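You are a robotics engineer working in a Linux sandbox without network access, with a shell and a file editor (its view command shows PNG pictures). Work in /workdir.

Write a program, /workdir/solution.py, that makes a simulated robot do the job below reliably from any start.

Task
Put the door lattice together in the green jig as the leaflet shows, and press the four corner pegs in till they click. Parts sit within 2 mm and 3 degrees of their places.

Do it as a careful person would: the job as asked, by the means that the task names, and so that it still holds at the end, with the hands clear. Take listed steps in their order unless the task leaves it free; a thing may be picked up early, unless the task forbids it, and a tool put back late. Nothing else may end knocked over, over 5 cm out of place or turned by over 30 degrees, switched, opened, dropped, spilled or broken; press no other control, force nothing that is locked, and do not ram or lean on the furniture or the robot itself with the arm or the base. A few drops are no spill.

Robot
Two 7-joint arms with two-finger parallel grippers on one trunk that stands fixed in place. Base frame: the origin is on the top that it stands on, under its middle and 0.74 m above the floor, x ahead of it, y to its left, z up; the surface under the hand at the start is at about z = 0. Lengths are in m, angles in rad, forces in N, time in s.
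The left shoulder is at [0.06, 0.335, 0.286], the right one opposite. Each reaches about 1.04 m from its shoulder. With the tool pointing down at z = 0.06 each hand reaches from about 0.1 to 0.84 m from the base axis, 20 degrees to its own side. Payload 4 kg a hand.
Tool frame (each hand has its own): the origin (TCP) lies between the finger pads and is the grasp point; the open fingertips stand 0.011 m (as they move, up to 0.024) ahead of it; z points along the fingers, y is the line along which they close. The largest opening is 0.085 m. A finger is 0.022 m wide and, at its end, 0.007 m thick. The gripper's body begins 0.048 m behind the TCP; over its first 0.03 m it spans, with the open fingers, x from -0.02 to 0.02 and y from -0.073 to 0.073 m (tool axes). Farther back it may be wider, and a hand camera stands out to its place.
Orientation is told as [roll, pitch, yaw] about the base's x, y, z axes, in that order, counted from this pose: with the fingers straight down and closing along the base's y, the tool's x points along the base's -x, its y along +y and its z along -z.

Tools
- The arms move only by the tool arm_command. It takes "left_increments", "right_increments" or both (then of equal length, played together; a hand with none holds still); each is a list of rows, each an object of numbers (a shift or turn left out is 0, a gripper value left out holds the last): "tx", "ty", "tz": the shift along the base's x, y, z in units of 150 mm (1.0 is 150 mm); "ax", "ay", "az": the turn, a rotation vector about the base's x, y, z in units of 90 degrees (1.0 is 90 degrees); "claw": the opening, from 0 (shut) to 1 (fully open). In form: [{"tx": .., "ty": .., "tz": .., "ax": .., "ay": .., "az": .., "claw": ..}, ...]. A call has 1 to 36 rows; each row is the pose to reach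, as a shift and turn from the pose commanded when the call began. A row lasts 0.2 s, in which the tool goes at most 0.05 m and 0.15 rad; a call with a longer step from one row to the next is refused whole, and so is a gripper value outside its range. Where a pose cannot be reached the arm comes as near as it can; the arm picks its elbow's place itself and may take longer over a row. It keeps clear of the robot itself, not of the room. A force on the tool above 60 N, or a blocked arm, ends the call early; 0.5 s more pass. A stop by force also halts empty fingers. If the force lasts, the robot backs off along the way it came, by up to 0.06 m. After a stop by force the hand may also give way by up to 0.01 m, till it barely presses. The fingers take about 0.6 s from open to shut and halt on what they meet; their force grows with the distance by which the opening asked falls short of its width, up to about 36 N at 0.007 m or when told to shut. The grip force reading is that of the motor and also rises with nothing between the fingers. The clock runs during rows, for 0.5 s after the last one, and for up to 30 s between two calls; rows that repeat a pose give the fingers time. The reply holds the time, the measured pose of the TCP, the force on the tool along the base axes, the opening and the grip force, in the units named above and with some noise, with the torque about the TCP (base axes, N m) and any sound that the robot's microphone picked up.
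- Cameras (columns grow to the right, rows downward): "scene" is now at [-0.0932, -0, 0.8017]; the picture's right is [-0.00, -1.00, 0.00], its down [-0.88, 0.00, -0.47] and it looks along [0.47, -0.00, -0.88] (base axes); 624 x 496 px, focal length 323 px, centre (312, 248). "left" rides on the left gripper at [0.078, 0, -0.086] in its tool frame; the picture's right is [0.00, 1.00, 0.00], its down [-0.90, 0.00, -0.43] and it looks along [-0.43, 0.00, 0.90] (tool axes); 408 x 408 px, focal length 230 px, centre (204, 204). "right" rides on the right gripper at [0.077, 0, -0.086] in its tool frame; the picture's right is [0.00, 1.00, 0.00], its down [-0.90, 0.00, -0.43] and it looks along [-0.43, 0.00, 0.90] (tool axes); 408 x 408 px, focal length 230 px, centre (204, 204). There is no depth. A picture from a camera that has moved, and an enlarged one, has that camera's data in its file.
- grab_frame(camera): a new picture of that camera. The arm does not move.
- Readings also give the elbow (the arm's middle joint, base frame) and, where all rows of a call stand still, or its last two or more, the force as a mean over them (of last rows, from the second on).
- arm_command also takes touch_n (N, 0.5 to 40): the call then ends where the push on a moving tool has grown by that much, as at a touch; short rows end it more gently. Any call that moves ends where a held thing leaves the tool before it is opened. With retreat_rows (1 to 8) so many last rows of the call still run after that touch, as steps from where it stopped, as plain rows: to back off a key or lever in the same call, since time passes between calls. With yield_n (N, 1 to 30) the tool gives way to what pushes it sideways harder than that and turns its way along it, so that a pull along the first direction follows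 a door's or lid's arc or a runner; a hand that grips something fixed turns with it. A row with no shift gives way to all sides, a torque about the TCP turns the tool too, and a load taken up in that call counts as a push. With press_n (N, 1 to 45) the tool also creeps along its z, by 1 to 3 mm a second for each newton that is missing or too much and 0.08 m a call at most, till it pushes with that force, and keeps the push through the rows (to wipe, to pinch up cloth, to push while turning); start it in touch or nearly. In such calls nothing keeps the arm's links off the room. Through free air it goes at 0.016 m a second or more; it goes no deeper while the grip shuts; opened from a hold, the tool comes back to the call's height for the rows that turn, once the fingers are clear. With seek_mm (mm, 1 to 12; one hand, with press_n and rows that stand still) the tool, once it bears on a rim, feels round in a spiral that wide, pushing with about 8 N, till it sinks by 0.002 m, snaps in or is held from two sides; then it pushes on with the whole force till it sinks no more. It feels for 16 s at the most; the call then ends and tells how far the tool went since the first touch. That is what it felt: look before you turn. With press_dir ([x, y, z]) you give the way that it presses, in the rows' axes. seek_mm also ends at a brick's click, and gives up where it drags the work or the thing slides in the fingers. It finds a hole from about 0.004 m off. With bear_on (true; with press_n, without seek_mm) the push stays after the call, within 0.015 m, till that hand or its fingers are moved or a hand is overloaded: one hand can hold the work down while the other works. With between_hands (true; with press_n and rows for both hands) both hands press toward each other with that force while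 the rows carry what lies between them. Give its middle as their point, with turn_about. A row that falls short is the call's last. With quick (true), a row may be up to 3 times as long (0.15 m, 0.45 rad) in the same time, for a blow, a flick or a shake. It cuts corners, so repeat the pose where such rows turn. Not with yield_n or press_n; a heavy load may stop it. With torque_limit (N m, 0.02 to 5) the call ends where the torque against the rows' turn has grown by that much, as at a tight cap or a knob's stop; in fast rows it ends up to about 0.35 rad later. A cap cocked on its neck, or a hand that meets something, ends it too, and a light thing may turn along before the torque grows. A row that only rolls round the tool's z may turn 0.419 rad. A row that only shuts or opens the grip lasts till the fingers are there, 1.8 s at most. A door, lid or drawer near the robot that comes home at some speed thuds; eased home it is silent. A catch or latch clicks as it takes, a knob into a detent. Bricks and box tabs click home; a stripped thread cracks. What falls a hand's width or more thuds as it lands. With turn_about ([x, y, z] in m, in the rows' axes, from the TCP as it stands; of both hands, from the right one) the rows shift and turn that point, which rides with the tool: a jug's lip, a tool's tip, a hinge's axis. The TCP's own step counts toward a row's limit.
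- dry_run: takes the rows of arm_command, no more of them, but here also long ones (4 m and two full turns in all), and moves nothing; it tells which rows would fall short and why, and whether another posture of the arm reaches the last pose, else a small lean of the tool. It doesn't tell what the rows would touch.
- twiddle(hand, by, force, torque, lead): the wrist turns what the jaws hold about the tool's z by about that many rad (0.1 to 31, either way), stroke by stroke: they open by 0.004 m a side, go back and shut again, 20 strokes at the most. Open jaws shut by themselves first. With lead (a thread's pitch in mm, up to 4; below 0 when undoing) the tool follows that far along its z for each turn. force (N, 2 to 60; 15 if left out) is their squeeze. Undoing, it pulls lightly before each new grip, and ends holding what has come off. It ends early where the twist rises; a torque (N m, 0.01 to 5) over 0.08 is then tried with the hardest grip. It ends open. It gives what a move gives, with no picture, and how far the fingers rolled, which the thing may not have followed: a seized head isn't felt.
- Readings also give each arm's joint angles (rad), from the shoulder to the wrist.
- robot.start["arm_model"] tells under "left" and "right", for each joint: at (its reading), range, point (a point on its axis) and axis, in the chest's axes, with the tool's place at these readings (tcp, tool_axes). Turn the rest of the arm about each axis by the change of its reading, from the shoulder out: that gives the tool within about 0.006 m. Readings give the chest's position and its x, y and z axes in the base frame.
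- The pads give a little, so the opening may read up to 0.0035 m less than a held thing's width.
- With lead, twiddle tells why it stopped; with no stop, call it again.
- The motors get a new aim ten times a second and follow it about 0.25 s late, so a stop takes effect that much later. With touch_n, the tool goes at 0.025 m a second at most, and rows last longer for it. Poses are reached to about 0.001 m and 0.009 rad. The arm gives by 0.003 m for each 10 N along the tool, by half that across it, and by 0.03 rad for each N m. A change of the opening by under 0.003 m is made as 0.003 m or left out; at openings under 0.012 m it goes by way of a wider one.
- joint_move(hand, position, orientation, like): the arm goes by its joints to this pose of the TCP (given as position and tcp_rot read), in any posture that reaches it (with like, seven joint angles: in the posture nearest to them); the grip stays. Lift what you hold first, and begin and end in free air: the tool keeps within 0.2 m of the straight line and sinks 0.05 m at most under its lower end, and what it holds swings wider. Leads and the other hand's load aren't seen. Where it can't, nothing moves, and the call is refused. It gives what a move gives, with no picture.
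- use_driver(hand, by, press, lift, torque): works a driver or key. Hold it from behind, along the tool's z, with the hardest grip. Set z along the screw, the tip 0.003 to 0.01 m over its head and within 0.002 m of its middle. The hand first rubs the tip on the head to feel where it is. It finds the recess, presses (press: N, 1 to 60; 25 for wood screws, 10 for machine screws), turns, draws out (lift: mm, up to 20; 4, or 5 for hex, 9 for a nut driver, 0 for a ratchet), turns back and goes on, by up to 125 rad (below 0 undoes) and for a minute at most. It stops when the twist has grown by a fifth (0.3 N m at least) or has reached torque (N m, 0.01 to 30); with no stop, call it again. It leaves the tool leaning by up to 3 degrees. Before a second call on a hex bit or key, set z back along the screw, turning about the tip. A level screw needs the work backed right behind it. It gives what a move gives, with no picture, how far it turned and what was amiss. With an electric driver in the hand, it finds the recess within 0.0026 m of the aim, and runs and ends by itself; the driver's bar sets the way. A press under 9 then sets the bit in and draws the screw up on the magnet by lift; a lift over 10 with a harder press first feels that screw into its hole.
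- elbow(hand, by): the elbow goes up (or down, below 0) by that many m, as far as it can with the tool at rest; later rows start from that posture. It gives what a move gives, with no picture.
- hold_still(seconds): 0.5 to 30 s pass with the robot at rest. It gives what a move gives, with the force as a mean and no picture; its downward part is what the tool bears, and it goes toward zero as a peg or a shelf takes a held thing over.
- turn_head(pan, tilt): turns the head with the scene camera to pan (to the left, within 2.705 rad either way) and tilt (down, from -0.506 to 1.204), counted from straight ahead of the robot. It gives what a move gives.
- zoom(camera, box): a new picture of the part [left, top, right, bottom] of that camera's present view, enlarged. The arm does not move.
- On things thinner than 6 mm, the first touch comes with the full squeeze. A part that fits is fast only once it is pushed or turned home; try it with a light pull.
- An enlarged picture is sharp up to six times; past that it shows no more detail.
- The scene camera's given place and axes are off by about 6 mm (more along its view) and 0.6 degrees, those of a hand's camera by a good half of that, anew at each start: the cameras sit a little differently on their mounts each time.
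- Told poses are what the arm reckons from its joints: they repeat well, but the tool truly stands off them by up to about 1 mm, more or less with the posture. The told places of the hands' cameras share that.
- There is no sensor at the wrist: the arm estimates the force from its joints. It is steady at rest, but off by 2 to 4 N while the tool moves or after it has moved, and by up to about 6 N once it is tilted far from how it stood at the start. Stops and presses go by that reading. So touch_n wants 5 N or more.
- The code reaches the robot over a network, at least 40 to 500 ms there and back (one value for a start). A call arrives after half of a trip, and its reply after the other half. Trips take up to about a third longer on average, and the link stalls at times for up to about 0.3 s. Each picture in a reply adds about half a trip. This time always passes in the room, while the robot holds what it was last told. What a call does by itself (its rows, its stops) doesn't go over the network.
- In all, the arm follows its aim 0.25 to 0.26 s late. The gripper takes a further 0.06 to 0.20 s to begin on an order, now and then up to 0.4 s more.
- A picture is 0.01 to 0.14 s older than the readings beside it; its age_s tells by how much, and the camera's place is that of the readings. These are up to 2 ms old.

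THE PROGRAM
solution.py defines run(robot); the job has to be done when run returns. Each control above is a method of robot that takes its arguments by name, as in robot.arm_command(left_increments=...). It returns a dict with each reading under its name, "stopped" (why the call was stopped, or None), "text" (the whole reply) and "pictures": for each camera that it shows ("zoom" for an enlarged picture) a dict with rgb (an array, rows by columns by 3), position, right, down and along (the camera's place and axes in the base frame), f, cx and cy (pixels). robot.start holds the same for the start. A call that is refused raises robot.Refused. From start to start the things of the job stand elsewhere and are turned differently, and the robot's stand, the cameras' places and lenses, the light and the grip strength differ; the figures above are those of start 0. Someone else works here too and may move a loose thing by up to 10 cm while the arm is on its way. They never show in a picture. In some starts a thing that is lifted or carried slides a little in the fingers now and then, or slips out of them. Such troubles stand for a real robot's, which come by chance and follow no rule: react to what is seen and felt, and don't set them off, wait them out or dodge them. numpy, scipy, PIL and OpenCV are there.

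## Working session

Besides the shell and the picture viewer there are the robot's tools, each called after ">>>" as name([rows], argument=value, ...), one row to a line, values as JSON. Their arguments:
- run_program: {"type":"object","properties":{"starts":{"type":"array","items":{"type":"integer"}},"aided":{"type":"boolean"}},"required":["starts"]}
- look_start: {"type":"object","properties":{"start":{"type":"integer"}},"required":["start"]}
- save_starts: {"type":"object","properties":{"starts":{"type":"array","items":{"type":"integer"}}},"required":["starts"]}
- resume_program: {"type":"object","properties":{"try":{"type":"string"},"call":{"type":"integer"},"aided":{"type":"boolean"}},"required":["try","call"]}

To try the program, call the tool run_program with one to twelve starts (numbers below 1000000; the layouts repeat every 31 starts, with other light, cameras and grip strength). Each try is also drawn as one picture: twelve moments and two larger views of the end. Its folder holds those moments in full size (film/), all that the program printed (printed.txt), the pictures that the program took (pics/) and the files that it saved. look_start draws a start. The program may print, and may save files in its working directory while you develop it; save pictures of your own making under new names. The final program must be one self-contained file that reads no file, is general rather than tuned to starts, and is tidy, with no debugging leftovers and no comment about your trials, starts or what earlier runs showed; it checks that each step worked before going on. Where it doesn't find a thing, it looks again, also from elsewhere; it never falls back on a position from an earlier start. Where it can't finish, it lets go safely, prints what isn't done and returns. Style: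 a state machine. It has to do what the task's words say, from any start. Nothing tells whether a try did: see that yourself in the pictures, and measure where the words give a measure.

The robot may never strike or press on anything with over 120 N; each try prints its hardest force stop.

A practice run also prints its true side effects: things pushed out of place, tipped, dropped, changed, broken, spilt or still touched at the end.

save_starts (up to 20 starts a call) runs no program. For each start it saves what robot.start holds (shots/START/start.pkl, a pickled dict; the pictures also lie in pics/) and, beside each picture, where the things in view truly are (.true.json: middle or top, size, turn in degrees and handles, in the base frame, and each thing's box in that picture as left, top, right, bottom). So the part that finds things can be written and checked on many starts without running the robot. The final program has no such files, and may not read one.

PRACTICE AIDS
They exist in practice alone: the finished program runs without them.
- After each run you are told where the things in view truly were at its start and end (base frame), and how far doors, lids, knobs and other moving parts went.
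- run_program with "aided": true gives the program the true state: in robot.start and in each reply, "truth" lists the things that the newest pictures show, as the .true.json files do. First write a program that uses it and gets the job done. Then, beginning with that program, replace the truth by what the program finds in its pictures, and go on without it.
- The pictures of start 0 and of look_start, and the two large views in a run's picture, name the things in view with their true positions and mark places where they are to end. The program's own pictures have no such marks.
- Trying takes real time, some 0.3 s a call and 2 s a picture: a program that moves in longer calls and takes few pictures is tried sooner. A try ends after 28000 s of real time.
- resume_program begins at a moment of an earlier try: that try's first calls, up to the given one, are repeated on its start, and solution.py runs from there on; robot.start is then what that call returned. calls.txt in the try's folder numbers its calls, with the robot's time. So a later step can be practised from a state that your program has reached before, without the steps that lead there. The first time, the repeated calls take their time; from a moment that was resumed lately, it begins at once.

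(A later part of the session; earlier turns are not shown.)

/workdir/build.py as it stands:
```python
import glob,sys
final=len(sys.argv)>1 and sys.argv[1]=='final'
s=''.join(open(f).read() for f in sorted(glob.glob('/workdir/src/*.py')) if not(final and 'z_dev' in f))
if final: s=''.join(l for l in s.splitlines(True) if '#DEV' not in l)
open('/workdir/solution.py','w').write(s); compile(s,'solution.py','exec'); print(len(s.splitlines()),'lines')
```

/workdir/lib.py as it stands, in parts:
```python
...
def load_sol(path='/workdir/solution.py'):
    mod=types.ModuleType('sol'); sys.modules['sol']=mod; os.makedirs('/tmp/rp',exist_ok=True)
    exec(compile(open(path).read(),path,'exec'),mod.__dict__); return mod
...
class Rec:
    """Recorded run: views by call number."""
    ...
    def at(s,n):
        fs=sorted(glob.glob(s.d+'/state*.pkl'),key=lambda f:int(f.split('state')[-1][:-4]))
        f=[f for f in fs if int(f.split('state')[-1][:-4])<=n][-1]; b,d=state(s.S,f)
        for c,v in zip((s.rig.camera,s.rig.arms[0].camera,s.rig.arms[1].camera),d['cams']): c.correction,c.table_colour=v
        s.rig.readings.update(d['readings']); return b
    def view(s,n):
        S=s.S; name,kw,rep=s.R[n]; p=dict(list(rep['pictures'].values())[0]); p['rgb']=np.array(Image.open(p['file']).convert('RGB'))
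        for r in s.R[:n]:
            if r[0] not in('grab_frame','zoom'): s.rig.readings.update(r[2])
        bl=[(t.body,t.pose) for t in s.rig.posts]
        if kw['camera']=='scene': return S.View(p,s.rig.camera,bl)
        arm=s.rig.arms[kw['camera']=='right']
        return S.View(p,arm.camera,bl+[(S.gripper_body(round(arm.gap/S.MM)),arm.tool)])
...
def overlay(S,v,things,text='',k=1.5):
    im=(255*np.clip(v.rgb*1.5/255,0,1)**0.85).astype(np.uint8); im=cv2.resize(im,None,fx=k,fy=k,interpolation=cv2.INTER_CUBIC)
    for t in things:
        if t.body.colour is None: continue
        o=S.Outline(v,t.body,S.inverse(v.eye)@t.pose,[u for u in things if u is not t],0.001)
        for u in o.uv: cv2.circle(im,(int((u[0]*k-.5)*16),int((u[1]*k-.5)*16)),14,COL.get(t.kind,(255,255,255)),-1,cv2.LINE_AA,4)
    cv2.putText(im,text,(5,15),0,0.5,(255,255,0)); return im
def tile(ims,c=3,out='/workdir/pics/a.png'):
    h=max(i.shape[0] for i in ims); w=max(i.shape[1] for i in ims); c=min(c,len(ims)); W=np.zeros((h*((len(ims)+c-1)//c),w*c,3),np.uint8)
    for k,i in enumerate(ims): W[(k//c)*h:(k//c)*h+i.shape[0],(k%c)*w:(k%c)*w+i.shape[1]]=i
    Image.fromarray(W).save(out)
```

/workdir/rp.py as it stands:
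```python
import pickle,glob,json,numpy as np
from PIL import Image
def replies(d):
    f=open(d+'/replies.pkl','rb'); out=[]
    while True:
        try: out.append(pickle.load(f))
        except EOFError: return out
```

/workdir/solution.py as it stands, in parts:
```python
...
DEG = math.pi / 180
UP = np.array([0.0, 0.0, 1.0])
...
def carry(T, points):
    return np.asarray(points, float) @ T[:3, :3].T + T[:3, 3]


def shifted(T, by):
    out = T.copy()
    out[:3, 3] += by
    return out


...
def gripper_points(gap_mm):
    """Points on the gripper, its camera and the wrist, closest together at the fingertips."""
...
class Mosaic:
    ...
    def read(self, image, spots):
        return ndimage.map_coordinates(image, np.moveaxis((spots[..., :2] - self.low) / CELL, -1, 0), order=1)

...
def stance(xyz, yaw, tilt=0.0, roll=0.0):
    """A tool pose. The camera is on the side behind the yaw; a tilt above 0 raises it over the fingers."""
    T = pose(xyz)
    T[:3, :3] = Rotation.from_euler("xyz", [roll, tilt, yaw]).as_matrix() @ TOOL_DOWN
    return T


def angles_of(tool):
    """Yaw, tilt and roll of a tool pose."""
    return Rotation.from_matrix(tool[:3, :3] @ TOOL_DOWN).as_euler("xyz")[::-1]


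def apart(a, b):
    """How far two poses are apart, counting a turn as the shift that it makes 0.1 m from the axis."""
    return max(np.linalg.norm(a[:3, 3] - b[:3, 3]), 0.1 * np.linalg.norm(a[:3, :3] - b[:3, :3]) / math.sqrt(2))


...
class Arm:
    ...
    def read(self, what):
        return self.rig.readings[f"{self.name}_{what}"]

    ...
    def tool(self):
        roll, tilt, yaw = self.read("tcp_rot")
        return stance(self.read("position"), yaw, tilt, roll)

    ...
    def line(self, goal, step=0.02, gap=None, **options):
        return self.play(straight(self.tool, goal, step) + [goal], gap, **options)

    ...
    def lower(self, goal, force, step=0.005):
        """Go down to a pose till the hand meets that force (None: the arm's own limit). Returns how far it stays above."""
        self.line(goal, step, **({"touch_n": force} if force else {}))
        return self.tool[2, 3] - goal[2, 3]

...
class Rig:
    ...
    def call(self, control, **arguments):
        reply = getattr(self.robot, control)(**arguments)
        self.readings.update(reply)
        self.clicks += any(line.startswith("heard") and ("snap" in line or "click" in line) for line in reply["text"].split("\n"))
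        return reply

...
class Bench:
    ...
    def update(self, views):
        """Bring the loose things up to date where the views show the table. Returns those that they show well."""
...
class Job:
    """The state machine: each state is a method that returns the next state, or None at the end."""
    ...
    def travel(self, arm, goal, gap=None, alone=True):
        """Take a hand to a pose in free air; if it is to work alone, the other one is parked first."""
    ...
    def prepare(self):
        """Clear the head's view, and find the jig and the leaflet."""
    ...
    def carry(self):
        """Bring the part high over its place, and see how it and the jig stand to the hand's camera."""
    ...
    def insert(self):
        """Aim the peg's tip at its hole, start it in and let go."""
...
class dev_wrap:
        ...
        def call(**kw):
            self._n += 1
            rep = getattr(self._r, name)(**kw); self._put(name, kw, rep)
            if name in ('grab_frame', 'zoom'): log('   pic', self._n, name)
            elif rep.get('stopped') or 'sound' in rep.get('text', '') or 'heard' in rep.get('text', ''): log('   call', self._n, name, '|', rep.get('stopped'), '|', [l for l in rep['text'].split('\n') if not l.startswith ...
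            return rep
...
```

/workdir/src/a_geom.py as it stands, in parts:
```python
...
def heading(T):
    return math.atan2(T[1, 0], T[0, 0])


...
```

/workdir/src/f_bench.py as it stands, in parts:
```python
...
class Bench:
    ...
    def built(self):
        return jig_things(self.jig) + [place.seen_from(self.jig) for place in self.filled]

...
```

```bash
cd /workdir && for s in 12 7; do echo == $s; n=$(grep -n "STATE insert" runs/013_start$s/log.txt | head -1 | cut -d: -f1); sed -n "$((n-8)),\$p" runs/013_start$s/log.txt | grep -E "errand|turned|held|insert |deeper|seek |TROUBLE|press |jig|measure peg|laid" | grep -v STATE | cut -c1-170; done
```

```text
== 12
   turned (array([-0.01,  0.01, -0.  ]), np.float64(1.0))
   held [  0.9    0.68  -0.39  -3.98 -12.86 -10.62] [0.45 0.08 0.57 9.53 6.99 6.74] 1.00 56
   jig [ -0.35  -0.07   0.48   0.29   0.48 -10.41] [0.69 0.36 0.63 1.96 1.98 4.48] 0.97 64
   jig [ 0.01 -0.12  0.08  0.05  0.07 -0.02] [0.44 0.25 0.33 1.   1.   3.24] 1.00 49
   insert 4.03670359568125 [ 0.76 -0.1   3.96] [-0.4, -0.7, 5.5]
   deeper 6.136703595681247 [0.56 0.4  1.86] [-3.7, -2.8, 14.0]
   jig [-0.08  0.05  0.01  0.08  0.2  10.98] [0.3  0.16 0.54 1.85 1.96 1.8 ] 0.89 125
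   measure peg [118.  88.  30.] [0.07 0.21 7.3  0.16 0.01 7.3 ] [ 0.12  0.25  0.65 24.41 14.92  0.  ] 1.00 62
   press 14 4.181861093403433 [ 0.87 -0.19  4.18] [0.0, -1.7, 0.7] 0
   press 28 1.9818610934034253 [0.77 0.41 1.98] [-1.4, -1.6, 1.3] 0
   press 40 -1.8181389065965725 [-0.23 -0.29 -1.82] [0.7, -2.0, 3.2] 1
   jig [-0.64  0.61 -0.02  0.11  0.08 -1.75] [0.29 0.14 0.54 1.85 1.96 1.65] 1.00 107
   measure peg [118.  88.  30.] [-0.08 -0.06 -0.14 -0.06 -0.12 -0.14] [ 0.13  0.27  0.71 24.46 15.48  0.  ] 1.00 60
   errand left pegS(502,-97,7 q0.85) carry [-118.  -88.   30.] cost 1.10 open 22 [ 42.8 -20.    0. ] [-5.17  0.   23.8 ]
   errand right pegS(423,-122,7 q0.85) carry [118. -88.  30.] cost 0.55 open 26 [101.48 -20.     0.  ] [-5.17  0.   23.8 ]
   turned (array([-0.01,  0.29, -0.  ]), np.float64(0.8333333333333334))
   laid 2.590500632874998 [0.1, -0.4, 1.4]
   errand right pegS(370,-180,7 q1.00) carry [118. -88.  30.] cost 0.50 open 26 [-135.  -20.    0.] [-5.17  0.   23.8 ]
   errand right pegS(367,-179,7 q0.93) carry [118. -88.  30.] cost 0.50 open 26 [-134.36  -20.      0.  ] [-5.17  0.   23.8 ]
   turned (array([-0.01,  0.03, -0.  ]), np.float64(1.0))
   held [  0.2    0.38   0.14  -5.11 -20.44 -13.87] [0.38 0.08 0.5  9.56 8.53 6.96] 1.00 56
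   jig [ 0.2   0.68  0.52  0.32 -0.26 -7.33] [0.27 0.3  0.59 1.95 1.97 1.71] 0.99 71
   jig [ 0.27 -0.05  0.11  0.09 -0.09 -0.2 ] [0.23 0.21 0.33 0.99 0.99 1.56] 1.00 58
   insert 5.96797709202495 [0.03 0.05 2.03] [-1.7, -1.6, 6.5]
   deeper 8.86797709202495 [ 0.23 -0.05 -0.87] [-3.3, -1.8, 10.2]
   jig [-0.33  0.14 -0.68 -0.8   0.72  8.77] [0.22 0.16 0.45 1.86 1.95 1.77] 0.92 134
   measure peg [118. -88.  30.] [0.46 0.24 4.79 0.24 0.1  4.79] [ 0.25  0.15  0.65 16.27 23.85  0.  ] 1.00 61
   press 14 2.9993315255373854 [ 0.9  -0.02  3.  ] [-1.7, -1.2, 1.4] 1
   press 28 -0.7006684744626096 [ 0.2  -0.22 -0.7 ] [-1.0, -2.6, 2.0] 2
   jig [ 0.22 -0.12 -0.18 -0.12  0.42 -1.53] [0.21 0.17 0.45 1.86 1.95 1.58] 0.93 139
   measure peg [118. -88.  30.] [0.31 0.37 0.08 0.14 0.01 0.08] [ 0.25  0.15  0.68 16.91 23.33  0.  ] 1.00 60
   errand left pegS(501,-97,7 q0.84) carry [-118.  -88.   30.] cost 1.10 open 22 [ 46.08 -20.     0.  ] [-5.17  0.   23.8 ]
   errand left pegS(503,-98,7 q1.00) carry [-118.   88.   30.] cost 0.99 open 26 [ 45.54 -15.     0.  ] [-5.31  0.   22.46]
   turned (array([-0.,  0., -0.]), np.float64(0.9655172413793104))
   held [ 1.7   0.02  0.12 -0.64 -6.7  -2.56] [0.36 0.07 0.5  9.71 8.44 6.05] 0.97 59
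   jig [ 1.25  0.04  0.45 -0.46  0.81 -2.55] [0.76 0.51 0.59 1.95 1.93 5.33] 1.00 55
   jig [-0.    0.05  0.11 -0.    0.1   2.51] [0.47 0.29 0.33 1.   1.   3.5 ] 1.00 31
   insert -2.936433188109093 [ 1.56 -0.27 10.94] [2.3, -0.9, 1.0]
   seek -0.036433188109093184 None
   turned (array([ 0.  , -0.01,  0.  ]), np.float64(0.6333333333333333))
TROUBLE a peg does not go into its hole
   laid 3.975602290881206 [-0.6, -1.6, -0.1]
   errand right pegS(370,280,7 q1.00) carry [-118.  -88.   30.] cost 0.80 open 26 [ 90. -20.   0.] [-5.17  0.   23.8 ]
   errand right pegS(367,281,7 q0.81) carry [-118.  -88.   30.] cost 0.77 open 26 [ 91.33 -20.     0.  ] [-5.17 -0.   23.8 ]
   turned (array([ 0.  ,  0.01, -0.  ]), np.float64(0.9642857142857143))
   held [  0.39  -0.02  -0.75   1.1  -17.6    2.76] [0.38 0.07 0.56 9.61 8.47 6.4 ] 0.95 56
   jig [ 0.55 -1.26 -0.06  0.12  0.04 -0.29] [0.78 0.57 0.62 1.97 1.98 6.46] 0.98 50
   jig [ 0.12 -0.1  -0.04  0.02  0.03  0.46] [0.45 0.36 0.33 0.99 0.99 3.76] 1.00 44
   insert 4.882972167666886 [-0.14  0.34  3.12] [0.5, 2.1, 3.3]
   deeper 6.18297216766689 [ 0.46 -0.16  1.82] [-0.1, 1.6, 2.4]
   jig [ 0.62  0.26  0.16 -0.28  0.22 -0.53] [0.21 0.21 0.44 1.86 1.93 1.6 ] 0.95 135
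   measure peg [-118.  -88.   30.] [-0.35 -0.23 10.61  0.1  -0.1  10.61] [ 0.25  0.12  0.64 14.89 24.79  0.  ] 1.00 54
   press 14 2.9818901162284863 [0.32 0.58 2.98] [-0.2, -2.2, 1.1] 2
   press 28 -1.418109883771515 [ 1.32  0.78 -1.42] [-0.9, -1.2, 3.5] 3
   jig [ 0.19  0.08  0.19 -0.29  0.33 -1.48] [0.22 0.21 0.44 1.87 1.93 1.64] 0.95 133
   measure peg [-118.  -88.   30.] [-0.04 -0.05 -0.31  0.12 -0.35 -0.31] [ 0.28  0.13  0.7  15.29 25.12  0.  ] 1.00 60
   errand left pegS(482,-3,7 q0.67) lay_down None cost 5.39 open 32 [162.92   0.     0.  ] [-7.    2.5  17.71]
   errand left pegS(483,-2,7 q1.00) lay_down None cost 4.89 open 35 [164.58   0.     0.  ] [-7.    2.5  17.71]
   errand right pegS(483,-2,7 q1.00) lay_down None cost 5.07 open 35 [162.47   0.     0.  ] [-7.    2.5  17.71]
   errand right pegS(482,-2,7 q1.00) lay_down None cost 7.77 open 31 [-19.06   0.     0.  ] [ 7.   -2.5  17.71]
   errand left pegS(481,-2,7 q1.00) lay_down None cost 9.59 open 31 [162.99   0.     0.  ] [-7.    2.5  17.71]
   errand right pegS(482,-2,7 q0.96) lay_down None cost 7.06 open 35 [164.66   0.     0.  ] [-7.    2.5  17.71]
   errand right pegS(482,-2,7 q0.93) lay_down None cost 9.77 open 31 [-19.77   0.     0.  ] [ 7.   -2.5  17.71]
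   errand left pegS(480,-2,7 q1.00) lay_down None cost 11.59 open 31 [161.61   0.     0.  ] [-7.    2.5  17.71]
   errand left pegS(483,-2,7 q0.93) lay_down None cost 5.87 open 35 [-14.53   0.     0.  ] [ 7.   -2.5  17.71]
   errand right pegS(483,-3,7 q1.00) lay_down None cost 9.07 open 35 [162.58   0.     0.  ] [-7.    2.5  17.71]
   errand left pegS(482,-2,7 q0.89) lay_down None cost 7.84 open 35 [-14.13   0.     0.  ] [ 7.   -2.5  17.71]
   laid 3.7000012135773965 [1.1, 1.0, -0.3]
   errand left pegS(370,-180,7 q1.00) carry [-118.   88.   30.] cost 1.26 open 26 [ 90. -15.   0.] [-5.31  0.   22.46]
   errand left pegS(371,-180,7 q0.93) carry [-118.   88.   30.] cost 1.26 open 26 [ 89.54 -15.     0.  ] [-5.31  0.   22.46]
   turned (array([0., 0., 0.]), np.float64(0.9833333333333333))
   held [ 1.87  0.08  0.14  0.3  -7.54  2.46] [0.34 0.07 0.48 9.72 7.66 5.79] 0.98 60
   jig [ 1.56 -0.79  0.47 -0.41  0.88 -0.38] [0.7  0.44 0.57 1.94 1.91 4.74] 1.00 54
   jig [-0.06 -0.21  0.07 -0.04  0.07  0.5 ] [0.5  0.34 0.34 1.   1.   3.82] 1.00 26
   insert -2.685160385339787 [ 0.47  0.33 10.69] [2.3, -0.7, 2.4]
   seek -1.7851603853397888 None
   turned (array([ 0.  , -0.12,  0.  ]), np.float64(0.7222222222222222))
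TROUBLE a peg does not go into its hole
   laid 3.2158715590485456 [1.4, -2.1, 1.0]
   errand left pegS(370,280,7 q1.00) carry [-118.   88.   30.] cost 0.84 open 26 [135. -20.   0.] [-5.17 -0.   23.8 ]
   errand left pegS(366,281,7 q0.71) carry [-118.   88.   30.] cost 0.84 open 26 [132.85 -20.     0.  ] [-5.17  0.   23.8 ]
   turned (array([-0.  ,  0.01,  0.  ]), np.float64(0.9642857142857143))
   held [  1.82  -0.07   0.02  -1.7  -12.41  -3.98] [0.36 0.07 0.52 9.5  9.09 6.27] 0.96 56
   jig [ 1.12 -0.14  0.41 -0.37  0.71 -1.95] [0.7  0.48 0.59 1.95 1.93 5.04] 1.00 54
   jig [-0.1  -0.01  0.1  -0.01  0.09  2.14] [0.44 0.26 0.33 1.   1.   3.3 ] 1.00 32
   insert 5.871572145841705 [0.05 0.12 2.13] [2.1, -1.7, 4.0]
   deeper 8.471572145841703 [-0.45 -0.08 -0.47] [-1.0, 2.0, 13.6]
   jig [ 0.12 -0.66  0.4  -0.47  0.31  3.98] [0.33 0.26 0.5  1.91 1.97 2.47] 0.90 122
   measure peg [-118.   88.   30.] [ 0.04 -0.03  6.38  0.42 -0.07  6.38] [ 0.09  0.28  0.66 25.68 13.02  0.  ] 1.00 60
   press 14 -1.5635410438558373 [ 0.65 -0.31 -1.56] [0.5, 0.5, -1.3] 4
   jig [ 0.32 -0.04  0.29 -0.15  0.23 -0.9 ] [0.33 0.25 0.5  1.91 1.97 2.43] 0.92 122
   measure peg [-118.   88.   30.] [ 0.06 -0.1  -0.07 -0.02 -0.16 -0.07] [ 0.08  0.29  0.71 26.01 12.79  0.  ] 1.00 60
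   jig [ 2.59 -1.46  0.04  0.3  -0.22  1.55] [0.16 0.15 0.35 1.76 1.84 1.15] 0.86 163
   jig [-0.9   1.69  0.21 -0.12 -0.23  0.26] [0.17 0.18 0.36 1.8  1.85 1.26] 0.80 164
   jig [-0.42 -1.47 -0.07  0.1   0.01  0.26] [0.35 0.23 0.48 1.86 1.92 2.03] 0.71 140
   measure peg [118.  88.  30.] [ 0.15  0.04 -0.27  0.34  0.11 -0.27] [ 0.28  0.24  0.68 27.14 28.34  0.  ] 0.96 45
   measure peg [118. -88.  30.] [ 0.13 -0.03 -0.04  0.37 -0.06 -0.04] [ 0.26  0.27  0.46 28.66 27.92  0.  ] 0.98 47
   measure peg [-118.  -88.   30.] [ 0.02 -0.08  0.12  0.   -0.04  0.12] [ 0.27  0.23  0.58 27.05 27.9   0.  ] 0.94 49
   measure peg [-118.   88.   30.] [-0.01 -0.01 -0.   -0.02 -0.05 -0.  ] [ 0.3   0.3   0.6  29.14 28.78  0.  ] 0.97 30
== 7
   turned (array([-0.01,  0.  ,  0.  ]), np.float64(0.9818181818181818))
   held [ 0.06  0.46 -0.59 -1.89 -5.85 -5.29] [0.34 0.05 0.45 9.36 6.4  5.78] 0.98 55
   jig [ 0.44  0.57  0.23  0.2   0.31 -0.52] [0.64 0.32 0.61 1.95 1.97 4.08] 0.99 67
   jig [0.13 0.14 0.04 0.07 0.04 0.18] [0.44 0.26 0.33 1.   1.   3.33] 1.00 49
   insert 5.409904875610792 [0.06 0.24 2.59] [-2.4, -4.2, 5.2]
   deeper 8.909904875610795 [-0.14  0.34 -0.91] [-3.3, -6.2, 12.1]
   jig [-1.03  0.32 -0.13 -0.11 -0.02 -2.2 ] [0.28 0.13 0.54 1.84 1.96 1.54] 0.94 110
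   measure peg [118.  88.  30.] [ 0.02  0.11  6.    0.15 -0.25  6.  ] [ 0.12  0.26  0.64 24.79 14.52  0.  ] 1.00 62
   press 14 2.9155833797895045 [0.47 0.37 2.92] [-1.3, -0.3, 1.1] 0
   press 28 -0.3844166202104926 [ 0.77  0.57 -0.38] [-1.5, -1.5, 1.7] 1
   jig [ 0.25 -0.22 -0.02  0.08  0.07  1.48] [0.28 0.13 0.53 1.84 1.96 1.52] 0.97 117
   measure peg [118.  88.  30.] [-0.03  0.06  0.48  0.18 -0.21  0.48] [ 0.13  0.27  0.68 25.21 15.03  0.  ] 1.00 60
   errand right pegS(424,-391,7 q0.79) carry [118. -88.  30.] cost 0.69 open 26 [-136.83  -25.      0.  ] [-4.98  0.   25.12]
   errand right pegS(425,-391,7 q0.75) carry [118. -88.  30.] cost 0.69 open 26 [-135.75  -25.      0.  ] [-4.98  0.   25.12]
   turned (array([0., 0., 0.]), np.float64(0.9772727272727273))
   held [-0.26  1.07 -0.03  1.39 -1.14  2.62] [0.37 0.07 0.5  9.44 7.82 7.58] 0.98 44
   jig [ 0.15  0.04 -0.04  0.1   0.12  0.08] [0.26 0.26 0.6  1.96 1.98 1.6 ] 0.99 73
   jig [ 0.17  0.05  0.04  0.06 -0.03  0.12] [0.21 0.18 0.32 0.99 0.99 1.51] 1.00 60
   insert 4.95457656977305 [-0.3  -0.06  3.05] [-2.7, -1.5, 6.5]
   deeper 10.25457656977305 [-0.1   0.34 -2.25] [-3.0, -2.9, 9.5]
   jig [ 0.31  0.38 -0.22 -0.33  0.36 -2.22] [0.21 0.16 0.43 1.85 1.95 1.53] 0.97 143
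   measure peg [118. -88.  30.] [0.44 0.39 5.07 0.21 0.2  5.07] [ 0.24  0.15  0.61 16.95 23.07  0.  ] 1.00 62
   press 14 5.567046215813748 [0.23 0.14 5.57] [-0.7, -1.4, 0.9] 1
   press 28 5.067046215813748 [0.93 0.94 5.07] [-1.6, -1.6, 1.4] 1
   press 40 -0.43295378418624353 [ 2.83  2.04 -0.43] [-2.1, -4.0, 2.4] 2
   jig [ 0.28 -0.03  0.07  0.08  0.25  0.2 ] [0.21 0.16 0.42 1.86 1.94 1.59] 0.99 147
   measure peg [118. -88.  30.] [ 0.06  0.26 -0.14  0.15 -0.16 -0.14] [ 0.25  0.15  0.65 17.15 23.1   0.  ] 1.00 60
   errand right pegS(378,-394,7 q0.81) carry [-118.  -88.   30.] cost 0.75 open 26 [ 69.43 -20.     0.  ] [-5.17  0.   23.8 ]
   errand right pegS(378,-393,7 q0.96) carry [-118.  -88.   30.] cost 0.76 open 26 [ 67.98 -20.     0.  ] [-5.17  0.   23.8 ]
   turned (array([0.  , 0.01, 0.  ]), np.float64(0.8703703703703703))
   held [ 0.45 -0.3  -0.38  0.05 -8.7  -0.32] [0.42 0.08 0.56 9.51 7.74 6.76] 0.93 55
   jig [-1.2   0.08 -0.05 -0.1   0.01 -0.2 ] [0.79 0.57 0.63 1.97 1.98 6.48] 0.98 52
   jig [ 0.19  0.04  0.05 -0.09 -0.05  0.28] [0.46 0.36 0.33 0.99 0.99 3.83] 1.00 43
   insert 6.074845002687256 [ 0.43 -0.04  1.93] [-1.6, 0.0, -0.2]
   jig [ 0.31 -0.31  0.15 -0.23 -0.31  3.35] [0.21 0.21 0.42 1.86 1.92 1.66] 0.97 129
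   measure peg [-118.  -88.   30.] [-0.22 -0.06 10.78  0.16  0.11 10.77] [ 0.26  0.11  0.6  14.32 25.33  0.  ] 1.00 62
   press 14 -0.20286025333086932 [ 0.21  0.01 -0.2 ] [-1.3, 0.4, 1.8] 3
   jig [ 0.05  0.19  0.11 -0.19 -0.01 -0.14] [0.22 0.21 0.43 1.86 1.92 1.68] 0.98 129
   measure peg [-118.  -88.   30.] [-0.2  -0.09  0.51  0.11 -0.21  0.5 ] [ 0.27  0.12  0.66 14.58 25.02  0.  ] 1.00 60
   errand left pegS(457,-124,7 q1.00) carry [-118.   88.   30.] cost 1.03 open 26 [ 74.31 -15.     0.  ] [-5.31 -0.   22.46]
   errand left pegS(457,-125,7 q0.96) carry [-118.   88.   30.] cost 1.03 open 26 [ 73.88 -15.     0.  ] [-5.31 -0.   22.46]
   turned (array([-0.  ,  0.01, -0.  ]), np.float64(1.0))
   held [ 1.57 -0.57  0.14 -0.09 -8.48 -0.7 ] [0.35 0.06 0.46 9.67 7.07 5.72] 1.00 60
   jig [-1.53 -0.21  0.68 -0.46  0.79  1.87] [0.69 0.39 0.59 1.94 1.94 4.5 ] 1.00 61
   jig [0.02 0.04 0.08 0.02 0.07 1.88] [0.44 0.23 0.32 0.99 0.99 2.9 ] 1.00 54
   insert -2.9609808052701303 [-0.08 -0.48 10.96] [1.7, 0.3, 4.3]
   seek -0.6609808052701269 None
   turned (array([-0., -0., -0.]), np.float64(0.7666666666666667))
TROUBLE a peg does not go into its hole
   laid 3.6915016985503737 [0.6, 0.2, 0.7]
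   errand left pegS(370,280,7 q1.00) carry [-118.   88.   30.] cost 0.83 open 26 [135. -20.   0.] [-5.17 -0.   23.8 ]
   errand left pegS(371,282,7 q0.64) carry [-118.   88.   30.] cost 0.83 open 26 [136.31 -20.     0.  ] [-5.17  0.   23.8 ]
   turned (array([-0.  ,  0.01,  0.  ]), np.float64(0.9464285714285714))
   held [  1.1    0.6   -0.09  -0.51 -10.81  -3.14] [0.42 0.07 0.55 9.5  7.54 6.38] 0.95 56
   jig [-2.29  0.27  0.51  0.06  0.43  3.29] [0.62 0.31 0.62 1.95 1.97 3.82] 0.96 56
   jig [-0.38 -0.11  0.11 -0.02  0.08  1.28] [0.43 0.25 0.33 1.   1.   3.18] 1.00 34
   insert 5.894503455634394 [ 0.33 -0.07  2.11] [2.6, 0.2, 4.2]
   deeper 6.294503455634398 [0.63 0.03 1.71] [2.2, 0.1, 3.1]
   jig [ 0.65 -1.07  0.5  -0.59  0.39 -6.48] [0.31 0.21 0.5  1.88 1.97 2.04] 0.90 145
   measure peg [-118.   88.   30.] [ 0.12 -0.2   9.79  0.55 -0.22  9.79] [ 0.08  0.27  0.61 25.69 12.99  0.  ] 1.00 62
   press 14 2.6225630837270613 [ 0.46 -0.33  2.62] [0.3, 0.6, -0.7] 3
   press 28 -1.8774369162729427 [ 0.26 -1.03 -1.88] [0.0, 0.4, 1.7] 4
   jig [-0.07 -0.07  0.46 -0.48  0.33  2.5 ] [0.29 0.18 0.5  1.9  1.97 1.83] 0.94 141
   measure peg [-118.   88.   30.] [ 0.17 -0.27 -0.6   0.05 -0.19 -0.6 ] [ 0.09  0.29  0.71 25.77 13.22  0.  ] 1.00 60
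   jig [-0.58 -1.12 -0.09  0.04 -0.06 -0.34] [0.16 0.14 0.35 1.78 1.85 1.14] 0.85 168
   jig [-0.39  0.8  -0.    0.12  0.03 -1.54] [0.17 0.17 0.37 1.81 1.86 1.25] 0.74 180
   jig [-0.31 -0.07 -0.13  0.06  0.1   1.33] [0.38 0.31 0.49 1.92 1.93 2.49] 0.59 127
   measure peg [118.  88.  30.] [0.1  0.05 0.51 0.28 0.35 0.51] [ 0.29  0.25  0.72 27.24 28.32  0.  ] 0.94 35
   measure peg [118. -88.  30.] [ 0.07  0.04 -0.03  0.12  0.08 -0.03] [ 0.27  0.26  0.45 28.58 28.6   0.  ] 0.96 49
   measure peg [-118.  -88.   30.] [-0.13  0.02  0.22 -0.18  0.18  0.22] [ 0.25  0.23  0.5  26.79 27.72  0.  ] 0.90 52
   measure peg [-118.   88.   30.] [-0.07  0.15  0.3  -0.15  0.27  0.3 ] [ 0.3   0.32  0.61 29.17 28.98  0.  ] 0.90 31
```

```bash
cd /workdir && cat > t19.py <<'E'
from rp import replies
import sys
R=replies(sys.argv[1])
for n in sys.argv[2:]:
    name,kw,rep=R[int(n)]
    print(n,name,{k:(v if not isinstance(v,list) else (len(v),{a:round(b,3) for a,b in v[-1].items()} if isinstance(v[-1],dict) else v)) for k,v in kw.items()}); print(rep['text']); print()
E
python3 t19.py runs/013_start5 363 364 | grep -v -E "^left_|^chest|^head"; grep -n -B4 "miss 107" runs/013_start5/log.txt | head -8
```

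```text
363 arm_command {'right_increments': (13, {'tx': -0.002, 'ty': -0.002, 'tz': -0.223, 'ax': 0.0, 'ay': 0.004, 'az': -0.0})}
t: 746.5
right_position: [0.4393, 0.17, 0.0675]
right_tcp_rot: [0.011, 0.0, -1.0]
right_contact_force: [-10.1, -14.3, 49.0]
right_wrist_torque: [-0.45, 0.15, -0.15]
right_finger_gap: 0.0
right_grasp_force: 30.1
right_joint angles: [0.773, 1.0, -0.342, 1.079, 0.326, 1.101, 1.03]
right_elbow: [0.3169, -0.0871, 0.515]
right joints allow a turn about the tool's z of: [4.712, -2.269]

364 arm_command {'right_increments': (4, {'tx': -0.009, 'ty': -0.008, 'tz': 0.286, 'ax': -0.004, 'ay': 0.006, 'az': 0.001})}
t: 748.1
right_position: [0.4362, 0.1676, 0.0767]
right_tcp_rot: [-0.009, 0.001, -1.0]
right_contact_force: [-0.9, 0.3, -1.0]
right_wrist_torque: [0.1, -0.11, -0.31]
right_finger_gap: 0.0
right_grasp_force: 32.3
right_joint angles: [0.768, 0.993, -0.351, 1.065, 0.316, 1.14, 1.038]
right_elbow: [0.3171, -0.09, 0.5168]
right joints allow a turn about the tool's z of: [4.712, -2.269]
heard: snap

625-   travel left [366.13 351.07 239.68] [150.  25.   0.] 11 miss 0.5 None
626-   pic 403 grab_frame
627-   travel left [337.3  238.01 158.68] [90. 25. -0.] 11 miss 0.5 None
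628-   pic 405 grab_frame
629:   travel left [366.58  56.89 158.68] [180.  25.   0.] 30 miss 107.1 None
```

```bash
cd /workdir && grep -n -B9 -A3 "insert -2" runs/013_start7/log.txt runs/013_start12/log.txt | grep -E "call|travel|insert|seek" | cut -c1-200; grep -n -B9 -A4 "insert 5.89" runs/013_start7/log.txt | grep -E "call|travel|insert|seek" | cut -c1-200
```

```text
runs/013_start7/log.txt-615-STATE insert t 710 tries 1
runs/013_start7/log.txt-618-   call 405 arm_command | stopped in row 4 (left hand): the force on the tool changed by as much as was asked; the commanded pose now lies on the row's line, as far along a
runs/013_start7/log.txt:619:   insert -2.9609808052701303 [-0.08 -0.48 10.96] [1.7, 0.3, 4.3]
runs/013_start7/log.txt-620-   seek -0.6609808052701269 None
runs/013_start12/log.txt-647-STATE insert t 776 tries 1
runs/013_start12/log.txt-650-   call 415 arm_command | stopped in row 4 (left hand): the force on the tool changed by as much as was asked; the commanded pose now lies on the row's line, as far along 
runs/013_start12/log.txt:651:   insert -2.936433188109093 [ 1.56 -0.27 10.94] [2.3, -0.9, 1.0]
runs/013_start12/log.txt-652-   seek -0.036433188109093184 None
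runs/013_start12/log.txt-875-STATE insert t 1159 tries 11
runs/013_start12/log.txt-878-   call 565 arm_command | stopped in row 3 (left hand): the force on the tool changed by as much as was asked; the commanded pose now lies on the row's line, as far along 
runs/013_start12/log.txt:879:   insert -2.685160385339787 [ 0.47  0.33 10.69] [2.3, -0.7, 2.4]
runs/013_start12/log.txt-880-   seek -1.7851603853397888 None
654-STATE insert t 772 tries 3
657-   call 431 arm_command | stopped in row 5 (left hand): the force on the tool changed by as much as was asked; the commanded pose now lies on the row's line, as far along as the tool got | ["left 
658:   insert 5.894503455634394 [ 0.33 -0.07  2.11] [2.6, 0.2, 4.2]
659-   call 432 arm_command | stopped in row 5 (left hand): the force on the tool changed by as much as was asked; the commanded pose now lies on the row's line, as far along as the tool got | ["left 
662-   travel left [260.77 -67.57 111.38] [6.99 0.   0.  ] 13 miss 0.7 None
```

```bash
cd /workdir && python3 t19.py runs/013_start7 401 403 404 405 406 430 431 432 | grep -v -E "^right_|^chest|^head|allow|grasp_force|gap" | cut -c1-250; sed -n 606,616p runs/013_start7/log.txt | cut -c1-150
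```

```text
401 arm_command {'left_increments': (3, {'tx': 0.001, 'ty': -0.0, 'tz': -0.078, 'ax': -0.002, 'ay': -0.005, 'az': 0.004})}
t: 713.6
left_position: [0.282, -0.0604, 0.0598]
left_tcp_rot: [0.005, 1.313, 0.363]
left_contact_force: [2.6, 1.1, 4.1]
left_wrist_torque: [0.39, -0.37, 0.1]
left_joint angles: [0.04, 1.648, -1.157, 1.239, 0.147, 1.407, 1.958]
left_elbow: [0.4802, 0.3231, 0.2599]

403 arm_command {'left_increments': (2, {'tx': -0.004, 'ty': -0.003, 'tz': -0.004, 'ax': -0.0, 'ay': 0.005, 'az': -0.002})}
t: 715.6
left_position: [0.2819, -0.0605, 0.0598]
left_tcp_rot: [-0.016, 1.312, 0.347]
left_contact_force: [4.6, 2.2, 9.5]
left_wrist_torque: [0.65, -0.8, 0.12]
left_joint angles: [0.037, 1.648, -1.159, 1.244, 0.147, 1.4, 1.962]
left_elbow: [0.4801, 0.3241, 0.259]

404 arm_command {'left_increments': (2, {'tx': -0.004, 'ty': -0.001, 'tz': -0.004, 'ax': 0.0, 'ay': 0.006, 'az': -0.004})}
t: 716.5
left_position: [0.2819, -0.0608, 0.0605]
left_tcp_rot: [0.007, 1.319, 0.366]
left_contact_force: [3.7, 4.2, 11.4]
left_wrist_torque: [0.78, -0.91, 0.3]
left_joint angles: [0.038, 1.651, -1.157, 1.237, 0.143, 1.41, 1.96]
left_elbow: [0.48, 0.323, 0.2579]

405 arm_command {'left_increments': (6, {'tx': -0.004, 'ty': 0.001, 'tz': -0.082, 'ax': -0.002, 'ay': 0.001, 'az': -0.002}), 'touch_n': 7}
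t: 717.9
left_position: [0.2812, -0.0612, 0.0592]
left_tcp_rot: [0.004, 1.304, 0.365]
left_contact_force: [1.7, 0.3, 4.3]
left_wrist_torque: [0.38, -0.19, -0.07]
left_joint angles: [0.038, 1.642, -1.154, 1.248, 0.15, 1.395, 1.957]
left_elbow: [0.48, 0.323, 0.2621]
stopped in row 4 (left hand): the force on the tool changed by as much as was asked; the commanded pose now lies on the row's line, as far along as the tool got

406 arm_command {'left_increments': (3, {'tx': 0.0, 'ty': 0.0, 'tz': 0.0, 'ax': 0.0, 'ay': 0.0, 'az': 0.0}), 'press_n': 8, 'seek_mm': 3, 'press_dir': (3, [0, 0, -1])}
t: 735.1
left_position: [0.2824, -0.06, 0.0569]
left_tcp_rot: [0.002, 1.283, 0.352]
left_contact_force: [2.9, -0.9, 10.7]
left_mean force: [1.36, 0.07, 11.18]
left_wrist_torque: [0.65, -0.69, -0.22]
left_joint angles: [0.045, 1.627, -1.141, 1.246, 0.152, 1.395, 1.963]
left_elbow: [0.4802, 0.3201, 0.2679]
the left tool went since the first touch: [0.0011, 0.0014, -0.0008]

430 arm_command {'left_increments': (2, {'tx': 0.0, 'ty': -0.002, 'tz': 0.007, 'ax': 0.0, 'ay': -0.004, 'az': 0.001})}
t: 777.8
left_position: [0.2812, -0.0639, 0.0622]
left_tcp_rot: [-0.035, 1.235, 0.143]
left_contact_force: [1.8, 0.3, 2.8]
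left_wrist_torque: [0.38, 0.15, 0.03]
left_joint angles: [0.171, 1.609, -1.155, 1.1, 0.201, 1.573, 1.993]
left_elbow: [0.476, 0.2681, 0.2761]

431 arm_command {'left_increments': (5, {'tx': -0.001, 'ty': -0.001, 'tz': -0.076, 'ax': -0.0, 'ay': 0.003, 'az': 0.001}), 'touch_n': 7}
t: 779.8
left_position: [0.2814, -0.0641, 0.0529]
left_tcp_rot: [-0.044, 1.243, 0.133]
left_contact_force: [2.6, 0.2, 4.2]
left_wrist_torque: [0.3, 0.01, 0.21]
left_joint angles: [0.176, 1.627, -1.15, 1.08, 0.206, 1.58, 2.009]
left_elbow: [0.476, 0.265, 0.2682]
stopped in row 5 (left hand): the force on the tool changed by as much as was asked; the commanded pose now lies on the row's line, as far along as the tool got

432 arm_command {'left_increments': (5, {'tx': 0.0, 'ty': 0.0, 'tz': -0.041, 'ax': 0.0, 'ay': 0.0, 'az': 0.0}), 'touch_n': 12}
t: 781.5
left_position: [0.2817, -0.064, 0.0525]
left_tcp_rot: [-0.054, 1.237, 0.122]
left_contact_force: [2.2, 0.1, 3.1]
left_wrist_torque: [0.27, 0.06, 0.22]
left_joint angles: [0.175, 1.625, -1.15, 1.086, 0.208, 1.574, 2.012]
left_elbow: [0.476, 0.266, 0.2691]
stopped in row 5 (left hand): the force on the tool changed by as much as was asked; the commanded pose now lies on the row's line, as far along as the tool got

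   grip 14.1 24.7 [0.7, 0.8, -0.1]
STATE carry t 704 tries 1
   travel left [281.99 -61.03  94.14] [20.25 75.22  0.05] 27 miss 0.7 None
   pic 397 zoom
   likeliest pegU(262,-68,85 q1.00) 0.06 pegU(262,-68,85 q1.00) 0.06 pegU(262,-68,85 q1.00) 0.06 pegU(262,-68,86 q0.82) 0.16
   turned (array([-0.  ,  0.01, -0.  ]), np.float64(1.0))
   free [ 1.91 -0.56 -0.3   0.21 -5.4  -0.75] [0.39 0.06 0.51 9.75 7.17 6.21] 1.00 60
   held [ 1.57 -0.57  0.14 -0.09 -8.48 -0.7 ] [0.35 0.06 0.46 9.67 7.07 5.72] 1.00 60
   jig [-1.53 -0.21  0.68 -0.46  0.79  1.87] [0.69 0.39 0.59 1.94 1.94 4.5 ] 1.00 61
STATE insert t 710 tries 1
   pic 400 zoom
```

```bash
cd /workdir && python3 build.py && cat >> solution.py <<'E'

def run(robot):
    robot = dev_wrap(robot); job = Job(robot); job.prepare(); job.bench.update(job.first_views); arm = job.rig.arms[0]
    for tilt in (70, 85, 80, 75, 70, 65, 60, 55):
        T = stance((0.27, -0.03, 0.085), 25 * DEG, tilt * DEG)
        if apart(arm.tool, T) > 0.08: job.travel(arm, T, 0.014)
        else: arm.line(T)
        f0, t0 = np.array(arm.read('contact_force')), np.array(arm.read('wrist_torque'))
        arm.lower(shifted(T, -UP * 0.08), 8, 0.003); z1 = arm.tool[2, 3]; a1 = angles_of(arm.tool) / DEG
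        arm.line(shifted(arm.tool, -UP * 0.003)); job.rig.call('hold_still', seconds=0.6)
        f, t = np.array(arm.read('contact_force')) - f0, np.array(arm.read('wrist_torque')) - t0
        print(tilt, 'z %.1f' % (z1 * 1000), a1, 'then z %.1f' % (arm.tool[2, 3] * 1000), angles_of(arm.tool) / DEG, f, t, 'lever', np.cross(f, t) / (f @ f) * 1000)
        if tilt == 85: job.rig.view('scene', job.rig.camera, [200, 130, 400, 330])
        arm.line(T); arm.line(T)
E
python3 - <<'E'
import sys; sys.path.insert(0,'/workdir')
from lib import *
S=load_sol()
for tilt in (85,80,75,70,65,60,55):
    T=S.stance((0,0,0),0,tilt*S.DEG); print(tilt, 'model TCP height at contact with the plate %.1f'%(12-1000*S.carry(T,S.gripper_points(14))[:,2].min()))
E
```

```text
2195 lines
85 model TCP height at contact with the plate 46.7
80 model TCP height at contact with the plate 35.5
75 model TCP height at contact with the plate 29.0
70 model TCP height at contact with the plate 30.8
65 model TCP height at contact with the plate 32.4
60 model TCP height at contact with the plate 33.8
55 model TCP height at contact with the plate 35.1
```

>>> run_program(starts=[7], aided=true)

```text
start 7: the program ran to its end; ended at 102 s after 60 calls; force stops 0; side effects: none; picture: runs/014_start7/film.png
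truly, at the start (base frame, m): 
truly, at the end (base frame, m): 
70 z 33.3 [25.38 69.9   0.11] then z 32.4 [25.38 69.39  0.  ] [-1.6  2.   6.3] [ 0.15 -0.5   0.29] lever [80.65 30.46 10.81]
85 z 57.3 [25.1  84.8   0.06] then z 56.6 [25.04 84.4  -0.11] [-0.6 -0.5  5.8] [ 0.49 -0.56  0.08] lever [93.66 84.38 16.96]
80 z 49.4 [25.61 79.7   0.4 ] then z 48.6 [25.38 79.3  -0.  ] [-1.   0.8  6. ] [ 0.1  -0.46 -0.03] lever [72.69 15.14 10.1 ]
75 z 41.2 [24.52 74.6  -0.69] then z 40.3 [25.21 74.2   0.  ] [-1.7  1.9  6.4] [ 0.41 -0.47  0.51] lever [83.8  73.56  0.42]
70 z 32.5 [25.1  69.5  -0.17] then z 31.7 [25.32 68.98  0.  ] [0.7 1.  3.9] [ 0.35 -0.36 -0.11] lever [ 77.49  86.35 -36.05]
65 z 32.0 [25.21 65.09  0.17] then z 31.9 [24.98 65.32 -0.  ] [-0.2 -0.6  6.8] [ 0.07  0.07 -0.2 ] lever [-7.63  9.35  0.6 ]
60 z 33.6 [24.98 60.1   0.  ] then z 33.5 [24.92 60.28  0.  ] [-0.1  2.3  7.4] [-0.26  0.08  0.15] lever [ -4.11 -31.78   9.82]
55 z 34.9 [25.5  55.    0.52] then z 34.8 [25.21 55.18  0.23] [0.9 1.5 7.6] [0.17 0.1  0.2 ] lever [-7.56 18.28 -2.71]
```

```bash
cd /workdir && n=$(grep -n "errand left pegS(482,-3,7 q0.67)" runs/013_start12/log.txt | head -1 | cut -d: -f1); sed -n "$n,$((n+135))p" runs/013_start12/log.txt | grep -E "errand|pre |down|grip|pic.*zoom" | cut -c1-150; head -3 runs/013_start12/printed.txt; grep -m1 loose runs/013_start12/log.txt
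```

```text
   errand left pegS(482,-3,7 q0.67) lay_down None cost 5.39 open 32 [162.92   0.     0.  ] [-7.    2.5  17.71]
   errand left pegS(483,-2,7 q1.00) lay_down None cost 4.89 open 35 [164.58   0.     0.  ] [-7.    2.5  17.71]
   pic 457 zoom
   pre [  0.38  -0.31   0.     0.     0.   -74.99] [0.05 0.05 0.   0.   0.   5.92] 0.99 109
   down 10.185640708302541 10.193569143582744 [0.5, -0.6, 0.0]
   errand right pegS(483,-2,7 q1.00) lay_down None cost 5.07 open 35 [162.47   0.     0.  ] [-7.    2.5  17.71]
   pic 465 zoom
   pre [  0.13  -0.66   0.     0.     0.   -42.18] [0.05 0.05 0.   0.   0.   5.84] 1.00 111
   down 9.785639982859175 9.83608488056999 [-0.1, -1.9, 2.5]
   errand right pegS(482,-2,7 q1.00) lay_down None cost 7.77 open 31 [-19.06   0.     0.  ] [ 7.   -2.5  17.71]
   pic 474 zoom
   pre [  1.12  -1.5    0.    -0.     0.   -14.99] [0.04 0.05 0.   0.   0.   5.11] 0.99 97
   down 10.285642639485015 10.293621521295037 [-1.3, -0.6, 0.5]
   errand left pegS(481,-2,7 q1.00) lay_down None cost 9.59 open 31 [162.99   0.     0.  ] [-7.    2.5  17.71]
   pic 483 zoom
   pre [ -1.23   1.23   0.    -0.     0.   -47.44] [0.05 0.05 0.   0.   0.   5.15] 1.00 110
   down 10.58563986259788 10.594363943383883 [0.9, -1.3, -0.2]
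   errand right pegS(482,-2,7 q0.96) lay_down None cost 7.06 open 35 [164.66   0.     0.  ] [-7.    2.5  17.71]
   pic 493 zoom
   pre [ -0.23  -0.41   0.     0.    -0.   -85.01] [0.05 0.05 0.   0.   0.   5.85] 1.00 110
   down 9.885639847319817 9.929485021146675 [-1.8, -1.0, 0.4]
   errand right pegS(482,-2,7 q0.93) lay_down None cost 9.77 open 31 [-19.77   0.     0.  ] [ 7.   -2.5  17.71]
   pic 501 zoom
   pre [ 0.99 -1.33  0.   -0.    0.   -1.63] [0.05 0.05 0.   0.   0.   5.52] 1.00 96
   down 10.185641702379053 10.229894996885083 [-0.1, -1.7, 1.2]
   errand left pegS(480,-2,7 q1.00) lay_down None cost 11.59 open 31 [161.61   0.     0.  ] [-7.    2.5  17.71]
   pic 511 zoom
   pre [ -0.65   2.15   0.    -0.     0.   -23.75] [0.05 0.05 0.   0.   0.   5.12] 1.00 109
   down 9.485640685858092 9.490279958356874 [0.4, -0.6, -1.0]
   errand left pegS(483,-2,7 q0.93) lay_down None cost 5.87 open 35 [-14.53   0.     0.  ] [ 7.   -2.5  17.71]
   pic 520 zoom
   pre [  1.41   0.07   0.     0.     0.   -81.14] [0.05 0.05 0.   0.   0.   5.85] 0.87 115
   down 7.285641356620825 7.343315722769264 [2.1, -0.3, -2.0]
   errand right pegS(483,-3,7 q1.00) lay_down None cost 9.07 open 35 [162.58   0.     0.  ] [-7.    2.5  17.71]
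   pic 529 zoom
   pre [ -0.02   0.93   0.    -0.    -0.   -47.51] [0.05 0.05 0.   0.   0.   6.06] 1.00 111
   down 9.785640425392442 9.80572928965257 [0.4, -0.6, 1.4]
   errand left pegS(482,-2,7 q0.89) lay_down None cost 7.84 open 35 [-14.13   0.     0.  ] [ 7.   -2.5  17.71]
   pic 541 zoom
   pre [ -0.38  -2.32   0.     0.    -0.   -92.41] [0.05 0.05 0.   0.   0.   5.98] 0.86 114
Setback: a peg does not go into its hole
Setback: a peg does not go into its hole
The lattice is together and its pegs are home.
   loose blockU(489,-229,11 q0.97) railU(375,325,9 q1.00) railU(326,265,9 q0.93) stileU(340,-217,9 q0.99) stileU(277,-164,9 q0.90) darkD(319,451,9 q1.00) darkU(335,538,9 q1.00) darkD(249,392,9 q1.00) paleU(322,-253,9 q0.94) paleU(331,-299,9 q0.99) paleU(362,-377,9 q0.98) paleU(375,-509,9 q0.97) pegS(501,-97,7 q0.93) pegS(424,-121,7 q0.87) pegS(494,90,7 q0.93) pegS(481,-2,7 q0.78)
```

```bash
cd /workdir && cat > t20.py <<'E'
from lib import *
S=load_sol(); S.log=lambda *a:None; np.set_printoptions(precision=1,suppress=True,linewidth=200)
r=Rec(S,'runs/013_start12'); ims=[]
for n in (454,457,465,474,541):
    if not r.R[n][2].get('pictures'): n=max(k for k in range(n) if r.R[k][2].get('pictures'))
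    b=r.at(n); v=r.view(n); ims.append(overlay(S,v,b.built[:2]+b.loose,str(n),k=1.0)); print(b.jig[:3,3]*1000, S.heading(b.jig))
for n in range(457,462): print(n,r.R[n][0],[r.R[n][2].get('left_'+k) for k in('position','tcp_rot','contact_force','wrist_torque','finger_gap')])
tile(ims,3)
E
python3 t20.py
```

```text
[348.2  51.    0.2] 1.5751023128643216
[348.2  51.    0.2] 1.5751023128643216
[348.2  51.    0.2] 1.5751023128643216
[348.2  51.    0.2] 1.5751023128643216
[348.2  51.    0.2] 1.5751023128643216
457 zoom [None, None, None, None, None]
458 arm_command [[0.4899, -0.003, 0.0429], [-0.005, 0.0, 2.796], [1.0, -0.4, -0.8], [0.0, -0.03, 0.06], 0.0352]
459 arm_command [[0.4898, -0.0032, 0.035], [0.005, 0.0, 2.798], [0.5, -0.6, 0.0], [0.11, 0.17, 0.05], 0.0352]
460 arm_command [[0.4897, -0.0033, 0.0747], [0.004, 0.003, 2.798], [0.9, -1.5, -1.0], [0.03, -0.03, 0.05], 0.0352]
461 arm_command [[0.4523, 0.0242, 0.2083], [0.003, 0.174, 2.871], [1.1, -0.2, -1.7], [0.06, 0.03, -0.15], 0.0853]
```

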